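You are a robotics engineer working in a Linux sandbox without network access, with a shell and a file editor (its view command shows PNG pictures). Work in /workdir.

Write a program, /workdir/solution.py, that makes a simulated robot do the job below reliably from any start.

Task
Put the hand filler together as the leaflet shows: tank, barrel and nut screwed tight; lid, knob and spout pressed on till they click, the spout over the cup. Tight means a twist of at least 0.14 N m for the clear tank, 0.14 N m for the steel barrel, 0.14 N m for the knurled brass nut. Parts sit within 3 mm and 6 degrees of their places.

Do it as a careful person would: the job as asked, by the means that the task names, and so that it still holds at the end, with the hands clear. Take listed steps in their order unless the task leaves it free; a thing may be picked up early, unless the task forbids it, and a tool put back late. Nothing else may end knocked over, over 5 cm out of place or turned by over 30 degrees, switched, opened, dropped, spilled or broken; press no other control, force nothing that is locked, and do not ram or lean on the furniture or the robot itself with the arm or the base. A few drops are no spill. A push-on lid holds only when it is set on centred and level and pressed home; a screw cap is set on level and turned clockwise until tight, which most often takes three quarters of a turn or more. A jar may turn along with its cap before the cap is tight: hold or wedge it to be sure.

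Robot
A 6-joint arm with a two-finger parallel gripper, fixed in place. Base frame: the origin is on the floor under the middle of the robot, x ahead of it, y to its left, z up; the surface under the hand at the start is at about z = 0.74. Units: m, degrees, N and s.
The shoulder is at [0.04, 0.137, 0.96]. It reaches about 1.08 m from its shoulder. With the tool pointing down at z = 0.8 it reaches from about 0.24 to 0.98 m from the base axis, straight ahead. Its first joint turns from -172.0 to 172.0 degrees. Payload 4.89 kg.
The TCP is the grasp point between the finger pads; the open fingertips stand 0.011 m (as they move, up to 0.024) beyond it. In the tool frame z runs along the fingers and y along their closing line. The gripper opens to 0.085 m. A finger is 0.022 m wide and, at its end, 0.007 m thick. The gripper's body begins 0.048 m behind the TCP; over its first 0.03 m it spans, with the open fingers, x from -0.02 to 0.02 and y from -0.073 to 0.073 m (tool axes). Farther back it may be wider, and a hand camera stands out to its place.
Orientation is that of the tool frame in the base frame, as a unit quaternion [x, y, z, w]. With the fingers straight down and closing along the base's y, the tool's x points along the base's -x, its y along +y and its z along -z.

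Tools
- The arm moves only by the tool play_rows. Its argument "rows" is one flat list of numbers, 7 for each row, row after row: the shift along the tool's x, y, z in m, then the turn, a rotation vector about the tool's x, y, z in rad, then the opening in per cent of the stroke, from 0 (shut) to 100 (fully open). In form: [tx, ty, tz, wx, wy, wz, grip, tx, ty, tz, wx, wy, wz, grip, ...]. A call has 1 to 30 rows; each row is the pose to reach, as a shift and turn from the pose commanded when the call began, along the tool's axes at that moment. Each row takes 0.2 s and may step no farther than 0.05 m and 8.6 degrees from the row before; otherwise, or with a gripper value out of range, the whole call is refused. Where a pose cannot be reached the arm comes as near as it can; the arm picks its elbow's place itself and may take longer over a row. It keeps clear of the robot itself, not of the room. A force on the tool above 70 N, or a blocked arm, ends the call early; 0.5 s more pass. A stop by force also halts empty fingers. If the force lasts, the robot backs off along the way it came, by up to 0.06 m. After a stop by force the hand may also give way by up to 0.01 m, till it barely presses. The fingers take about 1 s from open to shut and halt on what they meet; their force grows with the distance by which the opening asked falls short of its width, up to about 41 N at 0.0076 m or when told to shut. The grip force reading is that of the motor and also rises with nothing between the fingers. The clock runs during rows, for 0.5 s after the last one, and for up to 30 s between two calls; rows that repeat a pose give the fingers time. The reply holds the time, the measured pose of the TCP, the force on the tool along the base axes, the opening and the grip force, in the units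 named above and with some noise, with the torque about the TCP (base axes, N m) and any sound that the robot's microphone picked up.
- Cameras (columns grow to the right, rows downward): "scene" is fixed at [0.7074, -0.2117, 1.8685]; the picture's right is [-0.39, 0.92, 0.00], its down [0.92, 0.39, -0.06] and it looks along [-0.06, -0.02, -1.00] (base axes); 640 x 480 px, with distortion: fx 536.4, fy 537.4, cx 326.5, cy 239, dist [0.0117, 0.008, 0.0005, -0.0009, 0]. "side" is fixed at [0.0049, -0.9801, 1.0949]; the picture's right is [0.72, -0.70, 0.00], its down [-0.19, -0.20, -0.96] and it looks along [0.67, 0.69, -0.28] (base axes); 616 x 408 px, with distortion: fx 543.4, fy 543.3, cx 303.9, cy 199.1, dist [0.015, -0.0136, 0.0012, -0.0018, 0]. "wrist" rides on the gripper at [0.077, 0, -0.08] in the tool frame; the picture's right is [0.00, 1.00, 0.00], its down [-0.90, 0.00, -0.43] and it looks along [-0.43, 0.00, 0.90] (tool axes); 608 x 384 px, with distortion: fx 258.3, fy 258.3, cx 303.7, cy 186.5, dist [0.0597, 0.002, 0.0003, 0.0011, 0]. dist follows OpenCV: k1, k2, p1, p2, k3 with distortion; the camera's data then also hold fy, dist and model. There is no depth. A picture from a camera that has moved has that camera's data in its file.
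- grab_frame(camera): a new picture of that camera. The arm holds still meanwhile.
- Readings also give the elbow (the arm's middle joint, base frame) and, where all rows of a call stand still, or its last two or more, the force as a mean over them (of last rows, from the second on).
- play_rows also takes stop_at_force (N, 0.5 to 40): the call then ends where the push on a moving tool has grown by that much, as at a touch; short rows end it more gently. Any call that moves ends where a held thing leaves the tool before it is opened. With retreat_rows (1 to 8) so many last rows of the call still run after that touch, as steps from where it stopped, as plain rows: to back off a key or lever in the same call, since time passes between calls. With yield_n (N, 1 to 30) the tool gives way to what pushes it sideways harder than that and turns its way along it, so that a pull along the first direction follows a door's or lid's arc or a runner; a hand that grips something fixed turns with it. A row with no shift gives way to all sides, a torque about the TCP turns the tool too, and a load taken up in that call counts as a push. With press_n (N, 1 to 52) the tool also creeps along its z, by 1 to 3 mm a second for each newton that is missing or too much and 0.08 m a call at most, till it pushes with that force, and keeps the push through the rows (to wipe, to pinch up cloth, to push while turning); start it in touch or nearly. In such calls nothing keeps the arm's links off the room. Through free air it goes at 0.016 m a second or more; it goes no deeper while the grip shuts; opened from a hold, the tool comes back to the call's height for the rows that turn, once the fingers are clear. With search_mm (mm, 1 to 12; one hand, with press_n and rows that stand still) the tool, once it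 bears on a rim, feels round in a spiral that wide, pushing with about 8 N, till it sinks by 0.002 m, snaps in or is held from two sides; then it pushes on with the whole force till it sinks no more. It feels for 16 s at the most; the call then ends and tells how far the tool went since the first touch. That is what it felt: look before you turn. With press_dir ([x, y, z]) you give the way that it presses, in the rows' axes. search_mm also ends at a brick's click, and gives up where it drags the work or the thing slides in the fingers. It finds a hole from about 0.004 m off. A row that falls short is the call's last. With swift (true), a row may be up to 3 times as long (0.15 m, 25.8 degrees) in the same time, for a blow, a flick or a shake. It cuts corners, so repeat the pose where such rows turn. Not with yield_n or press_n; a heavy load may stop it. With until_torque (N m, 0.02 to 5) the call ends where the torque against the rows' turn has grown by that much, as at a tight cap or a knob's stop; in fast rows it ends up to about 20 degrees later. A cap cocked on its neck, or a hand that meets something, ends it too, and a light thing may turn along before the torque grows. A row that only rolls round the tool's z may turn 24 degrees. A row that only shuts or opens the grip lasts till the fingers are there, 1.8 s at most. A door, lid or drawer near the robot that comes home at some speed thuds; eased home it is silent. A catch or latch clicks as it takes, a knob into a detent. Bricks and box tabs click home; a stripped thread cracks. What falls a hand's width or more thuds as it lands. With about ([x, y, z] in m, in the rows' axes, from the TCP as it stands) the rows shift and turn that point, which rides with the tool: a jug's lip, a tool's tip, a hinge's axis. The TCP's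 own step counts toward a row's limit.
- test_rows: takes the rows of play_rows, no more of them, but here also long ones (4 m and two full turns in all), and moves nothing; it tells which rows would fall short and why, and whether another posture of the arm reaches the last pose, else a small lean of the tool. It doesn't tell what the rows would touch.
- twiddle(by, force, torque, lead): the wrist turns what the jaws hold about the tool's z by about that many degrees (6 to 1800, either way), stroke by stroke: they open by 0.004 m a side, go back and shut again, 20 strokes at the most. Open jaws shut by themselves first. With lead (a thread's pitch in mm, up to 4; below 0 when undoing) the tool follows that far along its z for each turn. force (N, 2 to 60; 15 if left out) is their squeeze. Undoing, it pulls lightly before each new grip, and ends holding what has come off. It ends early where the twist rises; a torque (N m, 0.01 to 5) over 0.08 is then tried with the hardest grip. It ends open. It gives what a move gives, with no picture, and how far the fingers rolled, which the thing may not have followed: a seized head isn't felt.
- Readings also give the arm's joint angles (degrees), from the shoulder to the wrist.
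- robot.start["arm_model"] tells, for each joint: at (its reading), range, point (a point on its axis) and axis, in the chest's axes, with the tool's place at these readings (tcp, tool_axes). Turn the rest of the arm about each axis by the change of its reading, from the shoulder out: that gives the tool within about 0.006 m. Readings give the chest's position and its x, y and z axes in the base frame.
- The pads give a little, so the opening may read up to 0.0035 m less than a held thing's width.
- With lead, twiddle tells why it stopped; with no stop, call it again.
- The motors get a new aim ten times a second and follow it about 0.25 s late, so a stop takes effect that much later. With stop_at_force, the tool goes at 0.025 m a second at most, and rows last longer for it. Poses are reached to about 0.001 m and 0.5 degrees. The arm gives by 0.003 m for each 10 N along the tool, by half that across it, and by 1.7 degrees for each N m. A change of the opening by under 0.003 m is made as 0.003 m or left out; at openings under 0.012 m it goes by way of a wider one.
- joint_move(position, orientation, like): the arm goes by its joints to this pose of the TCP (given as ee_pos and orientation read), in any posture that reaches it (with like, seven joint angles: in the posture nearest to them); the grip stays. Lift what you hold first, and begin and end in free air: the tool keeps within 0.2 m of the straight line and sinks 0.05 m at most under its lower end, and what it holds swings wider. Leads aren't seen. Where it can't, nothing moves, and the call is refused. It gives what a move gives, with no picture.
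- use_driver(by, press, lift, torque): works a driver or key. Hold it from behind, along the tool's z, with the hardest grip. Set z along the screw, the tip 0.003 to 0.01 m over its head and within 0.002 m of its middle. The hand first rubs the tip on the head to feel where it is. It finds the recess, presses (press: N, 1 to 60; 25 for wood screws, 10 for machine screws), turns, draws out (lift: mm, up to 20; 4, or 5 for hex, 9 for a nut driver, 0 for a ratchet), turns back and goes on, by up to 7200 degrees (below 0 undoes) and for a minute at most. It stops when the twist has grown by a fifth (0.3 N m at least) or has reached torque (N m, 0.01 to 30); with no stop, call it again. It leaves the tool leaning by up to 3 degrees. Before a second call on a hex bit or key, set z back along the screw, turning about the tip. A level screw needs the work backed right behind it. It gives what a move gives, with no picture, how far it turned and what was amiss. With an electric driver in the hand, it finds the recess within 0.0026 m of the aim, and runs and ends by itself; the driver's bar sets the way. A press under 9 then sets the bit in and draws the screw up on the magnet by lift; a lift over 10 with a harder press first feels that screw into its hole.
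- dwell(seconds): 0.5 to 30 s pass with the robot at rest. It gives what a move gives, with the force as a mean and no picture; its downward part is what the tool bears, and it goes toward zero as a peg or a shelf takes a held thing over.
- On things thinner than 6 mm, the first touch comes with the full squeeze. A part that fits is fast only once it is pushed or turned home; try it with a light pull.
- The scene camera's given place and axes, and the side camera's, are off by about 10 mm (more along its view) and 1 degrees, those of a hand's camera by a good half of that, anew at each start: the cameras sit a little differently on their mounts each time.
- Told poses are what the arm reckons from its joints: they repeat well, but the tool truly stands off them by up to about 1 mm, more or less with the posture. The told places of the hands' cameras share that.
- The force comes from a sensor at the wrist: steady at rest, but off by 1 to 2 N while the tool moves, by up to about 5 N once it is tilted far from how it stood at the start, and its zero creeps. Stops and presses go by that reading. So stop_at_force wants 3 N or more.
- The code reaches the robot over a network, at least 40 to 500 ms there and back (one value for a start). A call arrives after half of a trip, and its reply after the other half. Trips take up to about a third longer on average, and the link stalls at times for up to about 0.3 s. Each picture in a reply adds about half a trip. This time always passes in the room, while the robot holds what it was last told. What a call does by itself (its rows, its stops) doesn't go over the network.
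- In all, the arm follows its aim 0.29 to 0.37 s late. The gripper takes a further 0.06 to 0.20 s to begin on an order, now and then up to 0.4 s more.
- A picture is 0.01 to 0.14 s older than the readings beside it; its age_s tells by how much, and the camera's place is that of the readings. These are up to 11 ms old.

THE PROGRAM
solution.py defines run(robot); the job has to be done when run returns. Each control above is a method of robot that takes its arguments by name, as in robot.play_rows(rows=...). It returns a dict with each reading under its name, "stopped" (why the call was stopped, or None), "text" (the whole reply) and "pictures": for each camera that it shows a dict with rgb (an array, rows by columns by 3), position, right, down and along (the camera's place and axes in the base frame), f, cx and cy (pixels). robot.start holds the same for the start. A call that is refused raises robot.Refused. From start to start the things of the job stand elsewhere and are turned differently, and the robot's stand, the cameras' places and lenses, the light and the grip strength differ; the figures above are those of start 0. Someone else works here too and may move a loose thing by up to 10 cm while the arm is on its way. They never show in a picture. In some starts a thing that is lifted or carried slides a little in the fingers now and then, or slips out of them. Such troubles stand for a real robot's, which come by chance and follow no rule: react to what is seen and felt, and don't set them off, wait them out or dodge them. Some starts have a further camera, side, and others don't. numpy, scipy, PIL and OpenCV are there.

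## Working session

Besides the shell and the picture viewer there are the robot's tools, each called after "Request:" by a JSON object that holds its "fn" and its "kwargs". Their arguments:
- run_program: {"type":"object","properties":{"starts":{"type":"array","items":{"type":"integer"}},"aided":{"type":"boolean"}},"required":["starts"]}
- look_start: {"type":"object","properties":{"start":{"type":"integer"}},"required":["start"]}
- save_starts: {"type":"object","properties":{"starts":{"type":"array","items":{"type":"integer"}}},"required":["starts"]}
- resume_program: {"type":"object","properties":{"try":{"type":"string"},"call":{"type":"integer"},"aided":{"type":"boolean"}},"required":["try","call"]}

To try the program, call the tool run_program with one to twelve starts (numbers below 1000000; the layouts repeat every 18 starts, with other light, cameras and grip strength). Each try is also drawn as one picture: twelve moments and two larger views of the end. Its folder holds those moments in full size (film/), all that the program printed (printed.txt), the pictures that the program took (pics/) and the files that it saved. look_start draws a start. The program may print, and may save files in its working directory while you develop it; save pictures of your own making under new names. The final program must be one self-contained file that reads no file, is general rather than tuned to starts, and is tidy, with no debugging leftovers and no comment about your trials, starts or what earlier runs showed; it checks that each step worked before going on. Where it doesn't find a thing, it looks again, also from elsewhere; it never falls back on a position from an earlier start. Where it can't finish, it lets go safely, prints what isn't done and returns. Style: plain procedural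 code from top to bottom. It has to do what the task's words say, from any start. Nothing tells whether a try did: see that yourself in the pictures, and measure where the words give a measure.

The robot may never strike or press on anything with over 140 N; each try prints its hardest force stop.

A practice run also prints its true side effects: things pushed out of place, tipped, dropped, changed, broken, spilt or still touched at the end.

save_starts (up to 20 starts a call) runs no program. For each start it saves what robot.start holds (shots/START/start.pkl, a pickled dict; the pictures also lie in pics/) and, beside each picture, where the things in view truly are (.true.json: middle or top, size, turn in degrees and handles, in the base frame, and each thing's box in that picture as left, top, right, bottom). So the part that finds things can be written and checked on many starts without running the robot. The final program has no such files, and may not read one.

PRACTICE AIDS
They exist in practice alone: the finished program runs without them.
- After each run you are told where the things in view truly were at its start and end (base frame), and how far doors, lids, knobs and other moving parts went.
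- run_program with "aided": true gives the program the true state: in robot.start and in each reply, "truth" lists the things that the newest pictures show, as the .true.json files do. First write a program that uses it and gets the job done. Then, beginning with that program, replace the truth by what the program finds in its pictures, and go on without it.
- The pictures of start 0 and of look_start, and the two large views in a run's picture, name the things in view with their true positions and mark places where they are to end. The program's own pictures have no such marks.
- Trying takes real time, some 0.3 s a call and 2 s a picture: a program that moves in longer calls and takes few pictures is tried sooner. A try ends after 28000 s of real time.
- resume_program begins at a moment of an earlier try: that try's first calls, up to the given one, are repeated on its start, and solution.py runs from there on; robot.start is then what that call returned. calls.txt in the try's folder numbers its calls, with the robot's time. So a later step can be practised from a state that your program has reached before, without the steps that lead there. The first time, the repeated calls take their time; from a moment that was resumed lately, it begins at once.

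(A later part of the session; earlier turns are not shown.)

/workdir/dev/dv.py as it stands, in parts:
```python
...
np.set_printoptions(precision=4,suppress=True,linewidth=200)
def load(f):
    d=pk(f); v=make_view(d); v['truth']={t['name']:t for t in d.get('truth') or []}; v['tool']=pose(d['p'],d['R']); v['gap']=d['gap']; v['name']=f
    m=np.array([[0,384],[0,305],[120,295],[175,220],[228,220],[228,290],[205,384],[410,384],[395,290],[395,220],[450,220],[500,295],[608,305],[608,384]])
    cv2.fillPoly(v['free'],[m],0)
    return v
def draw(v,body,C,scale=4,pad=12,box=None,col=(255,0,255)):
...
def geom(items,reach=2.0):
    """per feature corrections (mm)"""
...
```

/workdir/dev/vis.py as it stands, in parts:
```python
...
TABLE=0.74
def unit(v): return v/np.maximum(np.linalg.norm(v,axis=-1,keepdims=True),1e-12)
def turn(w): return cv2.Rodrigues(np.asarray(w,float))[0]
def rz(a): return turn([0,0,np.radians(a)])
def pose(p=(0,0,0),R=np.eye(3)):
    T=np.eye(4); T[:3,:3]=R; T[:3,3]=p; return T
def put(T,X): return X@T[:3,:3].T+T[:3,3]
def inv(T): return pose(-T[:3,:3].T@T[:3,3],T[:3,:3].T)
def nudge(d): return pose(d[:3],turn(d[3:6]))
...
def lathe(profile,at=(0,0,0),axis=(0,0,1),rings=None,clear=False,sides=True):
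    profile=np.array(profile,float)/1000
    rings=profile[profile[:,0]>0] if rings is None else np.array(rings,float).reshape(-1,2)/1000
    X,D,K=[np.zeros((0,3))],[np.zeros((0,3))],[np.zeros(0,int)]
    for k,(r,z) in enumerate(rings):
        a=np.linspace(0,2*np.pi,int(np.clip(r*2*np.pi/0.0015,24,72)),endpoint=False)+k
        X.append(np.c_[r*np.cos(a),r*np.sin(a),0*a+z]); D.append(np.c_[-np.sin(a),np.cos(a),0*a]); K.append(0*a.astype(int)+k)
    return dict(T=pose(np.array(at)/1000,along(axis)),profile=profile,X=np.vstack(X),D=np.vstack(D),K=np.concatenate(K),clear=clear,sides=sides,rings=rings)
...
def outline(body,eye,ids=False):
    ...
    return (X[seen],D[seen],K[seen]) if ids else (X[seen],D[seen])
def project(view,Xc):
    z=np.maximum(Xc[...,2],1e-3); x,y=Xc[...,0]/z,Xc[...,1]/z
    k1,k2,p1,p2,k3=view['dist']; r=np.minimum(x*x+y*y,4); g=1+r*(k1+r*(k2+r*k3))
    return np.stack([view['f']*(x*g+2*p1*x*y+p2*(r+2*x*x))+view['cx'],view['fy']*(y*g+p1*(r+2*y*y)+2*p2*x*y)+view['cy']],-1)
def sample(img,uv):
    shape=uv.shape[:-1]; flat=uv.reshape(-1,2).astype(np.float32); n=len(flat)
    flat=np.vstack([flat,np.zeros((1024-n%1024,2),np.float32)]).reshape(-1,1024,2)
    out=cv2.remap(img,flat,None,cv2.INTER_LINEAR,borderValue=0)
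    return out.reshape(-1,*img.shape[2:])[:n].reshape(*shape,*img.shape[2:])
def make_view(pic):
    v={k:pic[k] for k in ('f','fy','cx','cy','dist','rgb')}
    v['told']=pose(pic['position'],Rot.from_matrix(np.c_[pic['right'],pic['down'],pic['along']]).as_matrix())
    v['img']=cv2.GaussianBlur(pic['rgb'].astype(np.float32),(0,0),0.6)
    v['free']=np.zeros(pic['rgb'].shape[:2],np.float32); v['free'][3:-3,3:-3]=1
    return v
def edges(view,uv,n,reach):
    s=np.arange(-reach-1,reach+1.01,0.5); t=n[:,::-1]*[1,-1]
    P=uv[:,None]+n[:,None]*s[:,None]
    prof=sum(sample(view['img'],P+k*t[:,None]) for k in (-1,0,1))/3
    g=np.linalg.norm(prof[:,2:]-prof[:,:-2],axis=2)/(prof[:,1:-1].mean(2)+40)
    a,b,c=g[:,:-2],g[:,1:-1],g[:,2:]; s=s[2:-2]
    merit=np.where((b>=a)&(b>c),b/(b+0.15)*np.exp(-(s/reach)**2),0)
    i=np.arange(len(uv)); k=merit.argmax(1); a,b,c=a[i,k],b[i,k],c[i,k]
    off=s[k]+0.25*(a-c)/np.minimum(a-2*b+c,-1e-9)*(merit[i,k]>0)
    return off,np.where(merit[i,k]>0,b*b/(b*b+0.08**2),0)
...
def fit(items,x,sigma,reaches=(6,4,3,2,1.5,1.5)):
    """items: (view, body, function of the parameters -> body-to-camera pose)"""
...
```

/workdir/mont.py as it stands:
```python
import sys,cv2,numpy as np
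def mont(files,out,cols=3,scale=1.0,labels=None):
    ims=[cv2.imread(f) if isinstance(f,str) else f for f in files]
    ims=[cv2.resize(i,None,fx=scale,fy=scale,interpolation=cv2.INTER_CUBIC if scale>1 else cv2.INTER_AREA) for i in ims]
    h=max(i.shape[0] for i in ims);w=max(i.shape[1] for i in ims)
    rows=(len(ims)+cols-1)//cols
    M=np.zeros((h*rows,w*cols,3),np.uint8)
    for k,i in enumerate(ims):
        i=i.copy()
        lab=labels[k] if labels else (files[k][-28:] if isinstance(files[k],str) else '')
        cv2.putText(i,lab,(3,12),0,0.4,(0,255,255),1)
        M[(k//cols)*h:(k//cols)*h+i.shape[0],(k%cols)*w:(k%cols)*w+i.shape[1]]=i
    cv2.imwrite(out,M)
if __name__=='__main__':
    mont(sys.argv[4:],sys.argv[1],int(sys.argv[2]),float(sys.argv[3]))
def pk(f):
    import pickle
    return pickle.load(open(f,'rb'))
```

View /workdir/v/a.png

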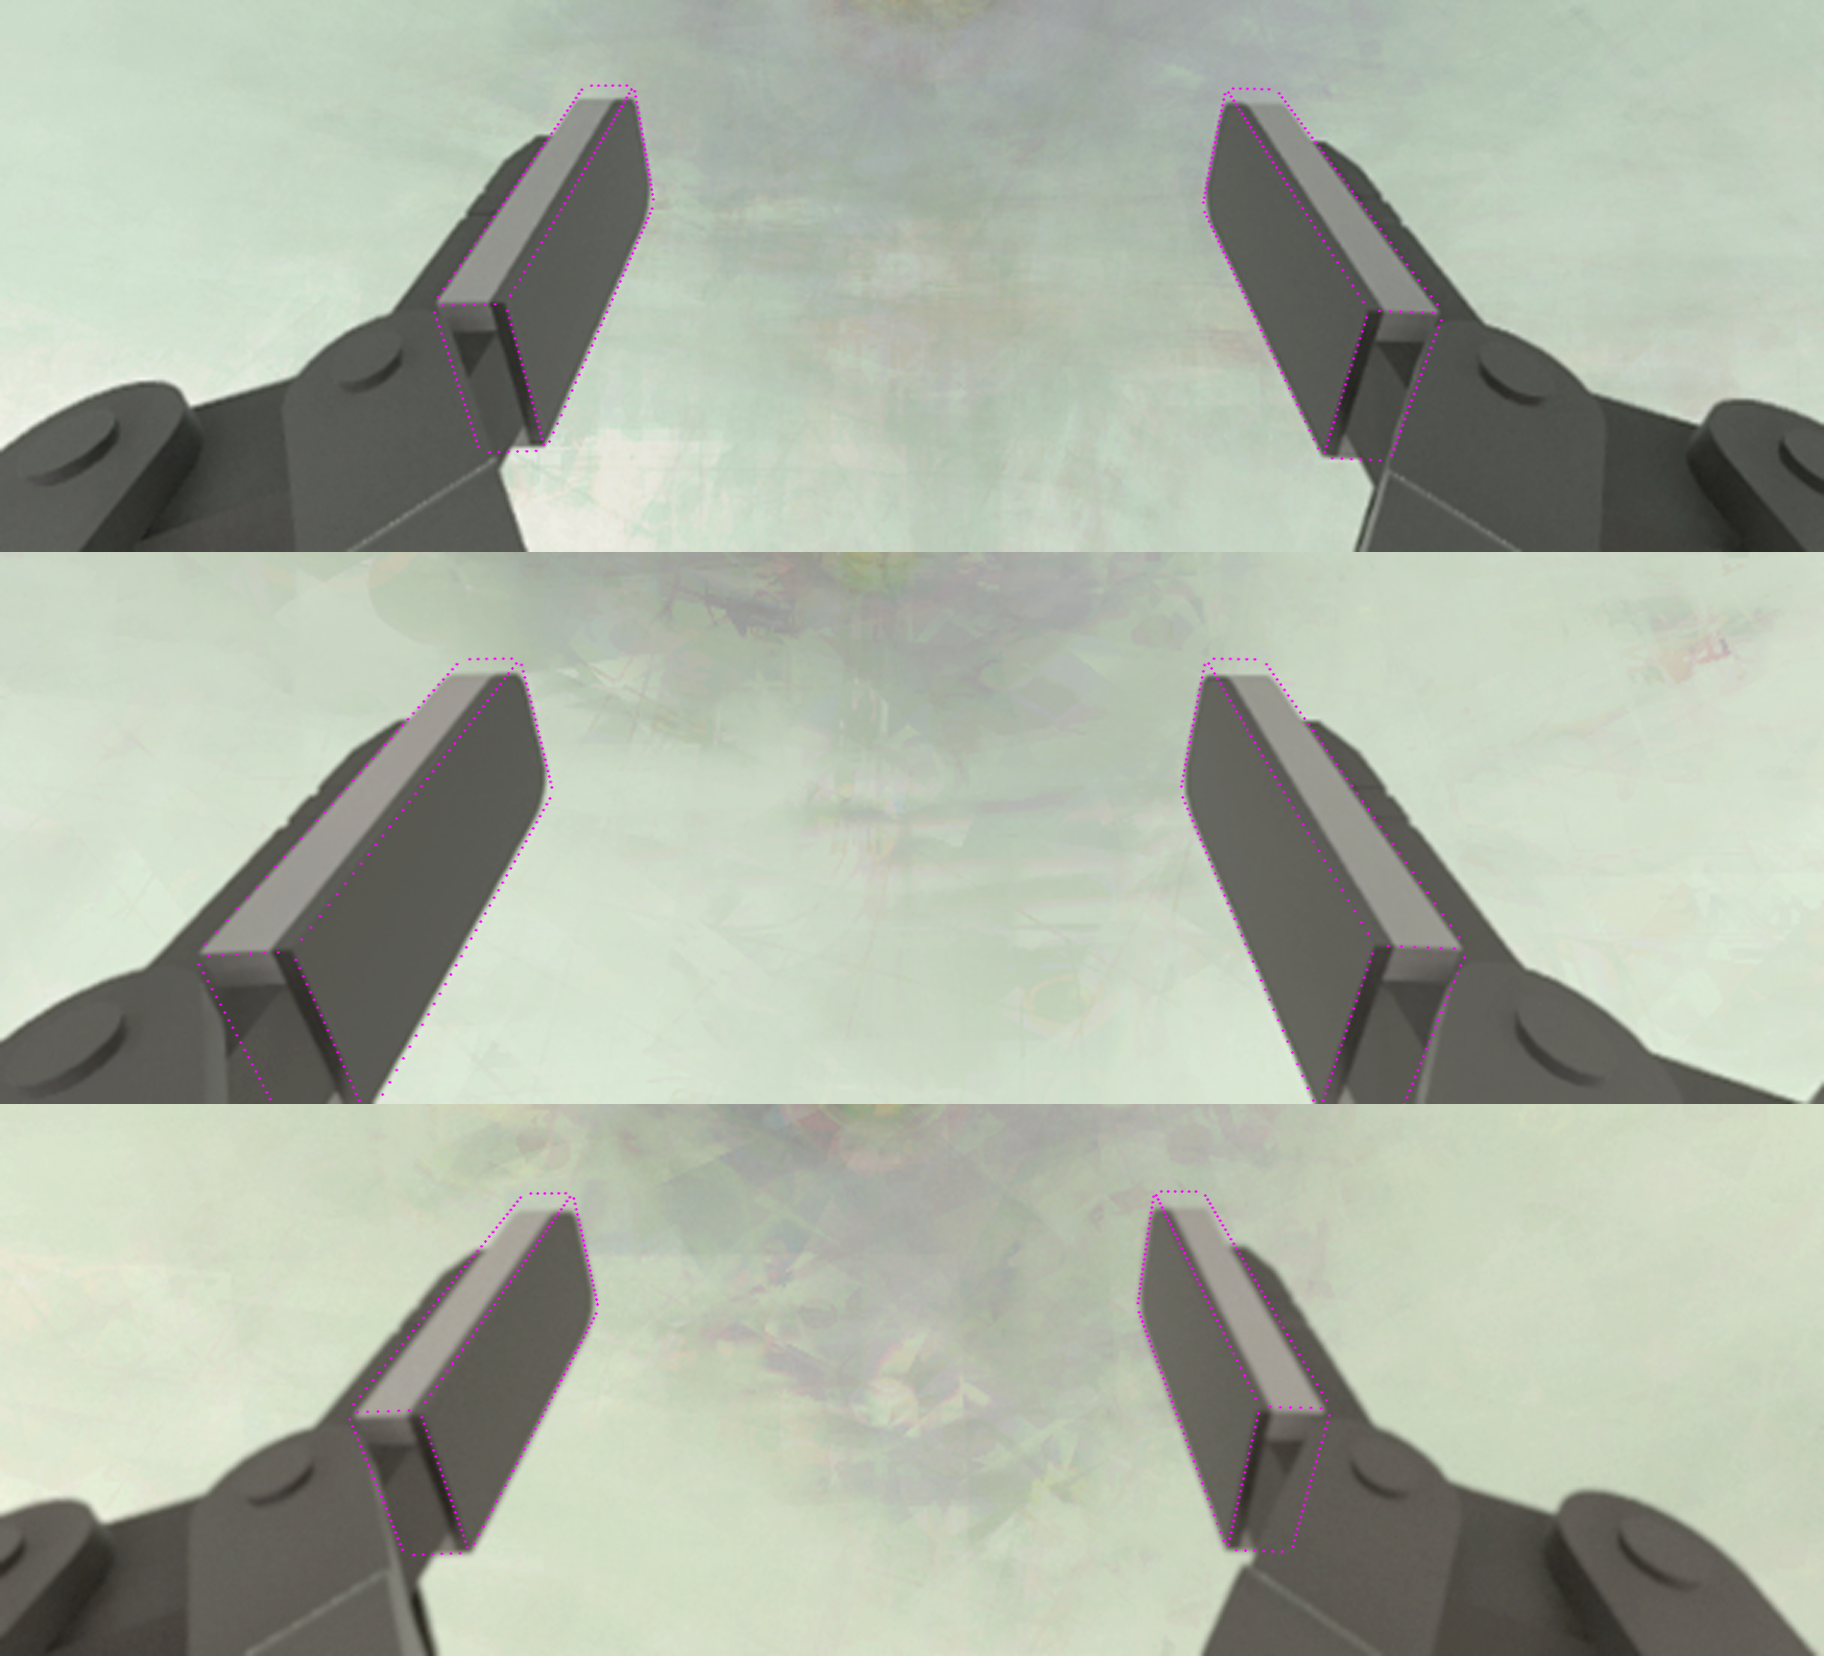

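```bash
cd /workdir; python3 - <<'E'
s=open('dev/vis.py').read()
a=s.index('def project('); b=s.index('def sample(')
s=s[:a]+'''def project(view,Xc):
    return Xc[...,:2]/np.maximum(Xc[...,2:],1e-3)*view['f']+view['c']
'''+s[b:]
a=s.index('def make_view('); b=s.index('def edges(')
s=s[:a]+'''def make_view(pic):
    f,c=pic['f'],np.array([pic['cx'],pic['cy']]); size=pic['rgb'].shape[1::-1]
    K=np.array([[f,0,c[0]],[0,pic.get('fy',f),c[1]],[0,0,1]]); N=np.array([[f,0,c[0]],[0,f,c[1]],[0,0,1]])
    mx,my=cv2.initUndistortRectifyMap(K,np.array(pic.get('dist',np.zeros(5)),float),None,N,size,cv2.CV_32FC1)
    rgb=cv2.remap(pic['rgb'].astype(np.float32),mx,my,cv2.INTER_CUBIC,borderMode=cv2.BORDER_REPLICATE).clip(0,255)
    v=dict(f=f,c=c,rgb=rgb,img=cv2.GaussianBlur(rgb,(0,0),0.6))
    v['told']=pose(pic['position'],Rot.from_matrix(np.c_[pic['right'],pic['down'],pic['along']]).as_matrix())
    v['free']=((mx>3)&(my>3)&(mx<size[0]-4)&(my<size[1]-4)).astype(np.float32); v['free'][[0,-1]]=0; v['free'][:,[0,-1]]=0
    return v
'''+s[b:]
s+='''
def contrast(view,blur=0.8):
    img=cv2.GaussianBlur(view['rgb'],(0,0),blur); level=img.mean(2,keepdims=True)+40
    gx,gy=[cv2.Sobel(img,cv2.CV_32F,i,1-i,ksize=3,scale=0.125)/level for i in (1,0)]
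    xx,xy,yy=(gx*gx).sum(2),(gx*gy).sum(2),(gy*gy).sum(2)
    g=np.array([np.sqrt(np.maximum(c*c*xx+2*c*s*xy+s*s*yy,0)) for a in np.arange(12)*np.pi/12 for c,s in [(np.float32(np.cos(a)),np.float32(np.sin(a)))]])
    g=np.maximum(g-1.5*np.roll(g,6,axis=0)-0.005,0); g=g/(g+0.04)
    return g*view['free']
def scan(views,body,R,places,count=90):
    total=np.zeros(len(places)); weight=np.zeros(len(places)); mid=places.mean(0)
    for v in views:
        C=v['C']; h,w=v['free'].shape
        P=put(C,places); 
        u=project(v,P); 
        if sample(v['free'],u).max()<0.5: continue
        CR=C@pose(mid,R); X,D=outline(body,inv(CR)[:3,3])
        Xc=put(CR,X); d=project(v,put(CR,X+1e-4*D))-project(v,Xc)
        k=np.flatnonzero(np.linalg.norm(d,axis=1)*Xc[:,2]/(1e-4*v['f'])>0.3)
        k=k[np.linspace(0,len(k)-1,min(count,len(k))).astype(int)]
        b=np.round(np.arctan2(d[k,0],-d[k,1])/np.pi*12).astype(int)%12
        uv=project(v,P[:,None].astype(np.float32)+(Xc[k]-CR[:3,3]).astype(np.float32))+0.5
        x,y=np.clip(uv[...,0],0,w-1).astype(int),np.clip(uv[...,1],0,h-1).astype(int)
        total+=v['edge'][b,y,x].mean(1); weight+=v['free'][y,x].mean(1)
    return total/(weight+0.1)
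'''
open('dev/vis.py','w').write(s)
s=open('dev/dv.py').read()
s=s.replace("    return v\ndef draw","    if f.rsplit('/',1)[0] in CAL: v['C']=CAL[f.rsplit('/',1)[0]][0]@inv(v['told'])\n    return v\ndef draw").replace("def load(","CAL=pickle.load(open('/workdir/cal.pkl','rb'))\ndef load(")
s=s.replace("[[0,384],[0,305],[120,295],[175,220],[228,220],[228,290],[205,384],[410,384],[395,290],[395,220],[450,220],[500,295],[608,305],[608,384]]","[[0,384],[0,295],[120,285],[175,215],[232,215],[232,290],[205,384],[410,384],[385,290],[385,215],[450,215],[500,285],[608,295],[608,384]]")
open('dev/dv.py','w').write(s)
E
cat > dev/models.py <<'E'
from vis import *
def tube(a,b,r):
    a,b=np.array(a,float),np.array(b,float); L=np.linalg.norm(b-a)
    return lathe([(0,0),(r,0),(r,L),(0,L)],at=a,axis=b-a,rings=[])
VALVE=[lathe([(0,0),(5,0),(5,8),(7.5,8),(7.5,19),(2.7,19),(2.7,15),(0,15)],rings=[(5,0),(7.5,8),(7.5,19),(2.7,19)])]
M={'yellow valve':VALVE,'blue valve':VALVE,
'green strainer':[lathe([(0,0),(22.5,0),(22.5,4),(20,4),(20,2),(5,2),(5,59.5),(0,59.5)],rings=[(22.5,0),(22.5,4),(20,4),(5,2),(5,59.5)])],
'brass spring':[lathe([(0,0),(8.3,0),(8.3,30),(0,30)],rings=[(8.3,0.7),(8.3,29.3),(6.8,29.3)])],
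'piston':[lathe([(0,24),(5.7,24),(5.7,80.5),(4.3,82),(0,82)],rings=[(5.7,80.5),(4.3,82)])],
'red stop ring':[lathe([(6.3,0),(12,0),(12,12),(6.3,12),(6.3,0)])],
'orange drip cup':[lathe([(0,0),(16.5,0),(20,36),(18,36),(15,2),(0,2)])],
'clear tank':[lathe([(0,0),(18,0),(18,13),(26,24),(26,85),(24,85),(24,25),(0,25)],rings=[(18,0),(18,13),(26,24),(26,37),(26,52),(26,67),(26,85),(24,85)])],
'black tank lid':[lathe([(0,0),(29.5,0),(29.5,12),(7,12),(7,26),(0,26)])],
'steel barrel':[lathe([(0,10),(12,10),(12,0),(16.5,0),(16.5,16),(15,16),(15,67),(13,67),(13,77),(10,77),(10,30),(0,30)],rings=[(12,0),(16.5,0),(16.5,16),(15,67),(13,77),(10,77)])],
'knurled brass nut':[lathe([(6.5,0),(19,0),(19,16),(6.5,16),(6.5,0)],rings=[(19,0),(19,16),(6.5,16)])],
'black palm knob':[lathe([(0,0),(17,0),(17,22),(0,22)])],
'white spout':[lathe([(0,20),(10,20),(10,0),(15,0),(15,45),(0,45)],rings=[(10,0),(15,0),(15,45)]),tube((0,-15,35),(0,-60,28),3),tube((0,-62,27),(0,-62,16),3)]}
H={n:max(s['profile'][:,1]) for n,(s,*_) in M.items()}
E
cat > t3.py <<'E'
from dev.dv import *
from models import *
import os,time
names=sys.argv[1:]
P=pickle.load(open('poses.pkl','rb')) if os.path.exists('poses.pkl') else {}
ims=[]
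for n in names:
    n=[k for k in M if n in k][0]; body=M[n]; items=[]; mine=[]
    for d in sorted(CAL):
        V=[load(f) for f in sorted(glob.glob(d+'/*'+n.replace(' ','_')+'.pkl'))]
        t=V[0]['truth'].get(n)
        if t is None or (t['tilt']>5 and t['tilt']<80): continue
        c=np.array(t['centre']); c0=np.array([0,-0.0255 if 'spout' in n else 0,H[n]/2])
        if (d,n) in P: T=P[d,n]
        else:
            for v in V: v['edge']=contrast(v,1.2)
            if t['tilt']<5: Rs=[rz(t['yaw'])]
            elif 'spout' in n: Rs=[rz(a)@turn([0,np.pi/2,0])@rz(b) for a in range(0,360,5) for b in (-12,192)]
            else: Rs=[rz(a)@turn([0,np.pi/2,0]) for a in range(0,360,5)]
            sc=[scan(V,body,R,(c-R@c0)[None])[0] for R in Rs]; R=Rs[np.argmax(sc)]; T=pose(c-R@c0,R)
        rot=0.1 if t['tilt']>5 else 0.02 if n=='piston' else 1e-4
        def cf(v): return lambda x: v['C']@T@pose(c0)@nudge(x)@pose(-c0)
        x,sc,cov=fit([(v,body,cf(v)) for v in V],np.zeros(6),[.001]*3+[rot,rot,0.1 if 'spout' in n else 1e-5],(4,3,2,2,1.5))
        T=T@pose(c0)@nudge(x)@pose(-c0); P[d,n]=T; x=x*0
        mine.append(np.r_[(put(T,c0)-c)*1000,sc])
        items+=[(v,body,v['C']@T) for v in V]
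    mine=np.array(mine); print(n,'mean',mine.mean(0).round(2),'sd',mine.std(0).round(2),'min',mine[:,3].min().round(2))
    geom(items,2.5)
    ims+=[draw(*items[k],380) for k in (2,5,8,17,22)]
pickle.dump(P,open('poses.pkl','wb'))
mont(ims,'v/a.png',5)
E
python3 t3.py yellow strainer spring piston ring cup 2>&1
```

```text
yellow valve mean [ 0.08 -0.01  0.05  0.5 ] sd [0.36 0.27 0.15 0.04] min 0.4
   0 ring [5. 0.] n 288 w 0.62 d [-0.92 -0.3 ] sd [0.05 0.1 ]
   1 ring [7.5 8. ] n 567 w 0.66 d [-0.04  0.67] sd [0.03 0.08]
   2 ring [ 7.5 19. ] n 1163 w 0.66 d [ 0.11 -0.5 ] sd [0.01 0.03]
   3 ring [ 2.7 19. ] n 888 w 0.51 d [0.04 0.53] sd [0.02 0.04]
   51 side [5. 0.]-[5. 8.] n 32 w 0.61 d [0.23 0.  ] sd [0.08 0.5 ]
   53 side [7.5 8. ]-[ 7.5 19. ] n 592 w 0.37 d [0.09 0.  ] sd [0.02 0.5 ]
green strainer mean [0.12 0.28 0.29 0.35] sd [0.51 0.3  0.16 0.05] min 0.17
   0 ring [22.5  0. ] n 1070 w 0.47 d [-0.49 -0.98] sd [0.03 0.17]
   1 ring [22.5  4. ] n 2494 w 0.58 d [-0.07  0.58] sd [0.01 0.04]
   2 ring [20.  4.] n 2467 w 0.49 d [-0.5   0.36] sd [0.01 0.04]
   3 ring [5. 2.] n 441 w 0.65 d [ 0.52 -0.11] sd [0.05 0.18]
   4 ring [ 5.  59.5] n 912 w 0.32 d [ 0.15 -0.75] sd [0.02 0.05]
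   51 side [22.5  0. ]-[22.5  4. ] n 222 w 0.21 d [0.01 0.  ] sd [0.05 0.5 ]
   55 side [5. 2.]-[ 5.  59.5] n 2886 w 0.17 d [ 0.37 -0.  ] sd [0.01 0.5 ]
brass spring mean [-0.08 -0.05 -0.02  0.4 ] sd [0.36 0.33 0.2  0.05] min 0.32
   0 ring [8.3 0.7] n 560 w 0.44 d [-0.13  0.08] sd [0.03 0.05]
   1 ring [ 8.3 29.3] n 713 w 0.44 d [ 0.1  -0.03] sd [0.02 0.04]
   2 ring [ 6.8 29.3] n 337 w 0.62 d [-0.28 -0.11] sd [0.02 0.07]
   51 side [8.3 0. ]-[ 8.3 30. ] n 1428 w 0.35 d [-0.15  0.  ] sd [0.02 0.5 ]
piston mean [-0.05 -0.03 -0.1   0.27] sd [0.29 0.33 0.3  0.04] min 0.19
   0 ring [ 5.7 80.5] n 735 w 0.42 d [ 0.25 -0.2 ] sd [0.02 0.03]
   1 ring [ 4.3 82. ] n 912 w 0.27 d [0.37 0.08] sd [0.02 0.03]
   51 side [ 5.7 24. ]-[ 5.7 80.5] n 2812 w 0.26 d [0.03 0.  ] sd [0.01 0.5 ]
brass spring mean [-0.08 -0.08 -0.02  0.42] sd [0.45 0.41 0.32 0.05] min 0.33
   0 ring [8.3 0.7] n 561 w 0.46 d [-0.11  0.09] sd [0.03 0.05]
   1 ring [ 8.3 29.3] n 714 w 0.45 d [ 0.09 -0.02] sd [0.02 0.04]
   2 ring [ 6.8 29.3] n 335 w 0.64 d [-0.28 -0.2 ] sd [0.02 0.07]
   51 side [8.3 0. ]-[ 8.3 30. ] n 1428 w 0.36 d [-0.14 -0.  ] sd [0.02 0.5 ]
orange drip cup mean [-0.04 -0.01 -0.07  0.47] sd [0.47 0.35 0.27 0.04] min 0.37
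   0 ring [16.5  0. ] n 935 w 0.67 d [0.47 1.47] sd [0.03 0.09]
   1 ring [20. 36.] n 2736 w 0.64 d [ 0.15 -0.02] sd [0.01 0.02]
   2 ring [18. 36.] n 2736 w 0.74 d [-0.4   0.12] sd [0.01 0.02]
   3 ring [15.  2.] n 1018 w 0.38 d [-0.07  2.13] sd [0.05 0.15]
   51 side [16.5  0. ]-[20. 36.] n 1776 w 0.30 d [ 0.09 -0.01] sd [0.05 0.5 ]
```

```bash
cd /workdir; ls; ls dev runs; cat dev/kin.py; cat dev/lib1.py
```

```text
cal.pkl
dev
mont.py
pics
poses.pkl
runs
shots
solution.py
start0
t1.py
t2.py
t3.py
v
dev:
dv.py
kin.py
lib0.py
lib1.py
models.py
vis.py

runs:
002_start5
003_start5
004_start4
006_start10
007_start36
007_start37
007_start38
007_start39
007_start42
007_start43
008_start40
008_start41
008_start44
008_start45
008_start47
008_start48
008_start49
008_start50
008_start51
008_start52
008_start53
import numpy as np
from scipy.spatial.transform import Rotation as Rot
BASE=np.array([0.06,0.0,0.96]); UPPER,FORE,SIDE,WRIST,HAND=0.425,0.392,0.134,0.0998,0.2421
FLIP=np.diag([-1.,1.,-1.])
LOW=np.radians([-168,-93,8,-64,12,-172]); HIGH=np.radians([168,110,160,271,168,172])
def forward(q):
    q=np.atleast_2d(q); phi=q[:,1]+q[:,2]-q[:,3]
    Rz=Rot.from_euler('z',q[:,:1]).as_matrix()
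    R=Rz@Rot.from_euler('YXZ',np.c_[phi,np.pi/2-q[:,4],-q[:,5]]).as_matrix()@FLIP
    x=UPPER*np.sin(q[:,1])+FORE*np.sin(q[:,1]+q[:,2])+WRIST*np.cos(phi)
    z=UPPER*np.cos(q[:,1])+FORE*np.cos(q[:,1]+q[:,2])-WRIST*np.sin(phi)
    W=BASE+np.einsum('nij,nj->ni',Rz,np.c_[x,0*x+SIDE,z])
    return W+HAND*R[:,:,2],R
def inverse(p,R):
    p=np.atleast_2d(p); R=R.reshape(-1,3,3)
    W=p-HAND*R[:,:,2]-BASE; rho=np.maximum(np.hypot(W[:,0],W[:,1]),SIDE+1e-6)
    q1=np.arctan2(W[:,1],W[:,0])-np.arcsin(SIDE/rho)
    M=Rot.from_euler('z',-q1[:,None]).as_matrix()@R@FLIP
    phi=np.arctan2(M[:,0,2],M[:,2,2])
    x=np.sqrt(rho**2-SIDE**2)-WRIST*np.cos(phi); z=W[:,2]+WRIST*np.sin(phi)
    q3=np.arccos(np.clip((x*x+z*z-UPPER**2-FORE**2)/(2*UPPER*FORE),-1,1))
    q2=np.arctan2(x,z)-np.arctan2(FORE*np.sin(q3),UPPER+FORE*np.cos(q3))
    q=np.c_[q1,q2,q3,q2+q3-phi,np.pi/2+np.arcsin(np.clip(M[:,1,2],-1,1)),-np.arctan2(M[:,1,0],M[:,1,1])]
    return q,np.all((q>LOW)&(q<HIGH),axis=1)
import cv2, pickle, time
np.set_printoptions(precision=4,suppress=True,linewidth=200)
S={}
def note(r):
    if 'ee_pos' in r: S['r']=r; S['p']=np.array(r['ee_pos']); S['R']=Rot.from_quat(r['orientation']).as_matrix()
    if 'truth' in r:
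        for t in r['truth']: S['T'][t['name']]=t
    return r
def begin(robot):
    S['robot']=robot; S['T']={}; note(robot.start); S['cp']=S['p'].copy(); S['cR']=S['R'].copy(); S['g']=100*min(1,robot.start['finger_gap']/0.085)
    S['n']=0
def rz(a): return Rot.from_euler('z',a,degrees=True).as_matrix()
def down(yaw=0,pitch=0,roll=0):
    return rz(yaw)@Rot.from_euler('YX',[-pitch,roll],degrees=True).as_matrix()@FLIP
def ang(A,B): return np.degrees(Rot.from_matrix(A.T@B).magnitude())
def drive(P,g=None,**kw):
    g=S['g'] if g is None else g
    for i in range(0,len(P),30):
        rows=[]
        for q,Q in P[i:i+30]:
            rows+=list(S['cR'].T@(q-S['cp']))+list(Rot.from_matrix(S['cR'].T@Q).as_rotvec())+[g]
        r=note(S['robot'].play_rows(rows=[float(x) for x in rows],**kw))
        S['cp'],S['cR']=q,Q; S['g']=g
        if r['stopped'] or np.linalg.norm(S['p']-q)>0.015 or ang(S['R'],Q)>3:
            print('STOPPED',r['stopped'],S['p'],q,ang(S['R'],Q)); S['cp'],S['cR']=S['p'].copy(),S['R'].copy(); break
    return r
def seg(p0,R0,p,R,step=0.045,turn=8.0):
    w=Rot.from_matrix(R0.T@R).as_rotvec()
    n=int(max(1,np.ceil(np.linalg.norm(p-p0)/step),np.ceil(np.degrees(np.linalg.norm(w))/turn)))
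    return [(p0+(p-p0)*k/n,R0@Rot.from_rotvec(w*k/n).as_matrix()) for k in range(1,n+1)]
def move(p=None,R=None,g=None,step=0.045,turn=8.0,hold=1,**kw):
    p=S['cp'] if p is None else np.array(p,float); R=S['cR'] if R is None else R
    return drive(seg(S['cp'],S['cR'],p,R,step,turn)+[(p,R)]*hold,g,**kw)
def jseg(p0,R0,p,R):
    q0=inverse(p0,R0)[0][0]; q1,ok=inverse(p,R)
    assert ok[0],('unreachable',p,np.degrees(q1))
    n=1
    while True:
        P,Q=forward(q0+(q1[0]-q0)*np.linspace(0,1,n+1)[:,None])
        if np.linalg.norm(np.diff(P,axis=0),axis=1).max()<0.046 and max(ang(Q[i],Q[i+1]) for i in range(n))<8.2: break
        n+=1
    return list(zip(P[1:],Q[1:]))
def travel(p,R,g=None,z=0.93,hold=2):
    p=np.array(p,float)
    a=S['cp'].copy(); a[2]=max(a[2],z); b=p.copy(); b[2]=max(b[2],z)
    P=seg(S['cp'],S['cR'],a,S['cR'])+jseg(a,S['cR'],b,R)+seg(b,R,p,R)+[(p,R)]*hold
    return drive(P,g)
def snap(name,cam='wrist'):
    r=note(S['robot'].grab_frame(camera=cam))
    pic=r['pictures'][cam]
    S['n']+=1
    d=dict(pic); d['p']=S['p']; d['R']=S['R']; d['truth']=r.get('truth'); d['gap']=S['r']['finger_gap']; d['q']=S['r']['joint angles']
    pickle.dump(d,open('%02d_%s.pkl'%(S['n'],name),'wb'))
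    return pic
CAMP=np.array([0.077,0,-0.08]); CAMA=np.array([-0.43,0,0.903])
def aim(target,dist,R):
    return np.array(target)-R@CAMA*dist-R@CAMP
def azi(q): return np.degrees(np.arctan2(q[1],q[0]-0.06))
def ok(p,R): return inverse(np.array(p),R)[1][0]
```

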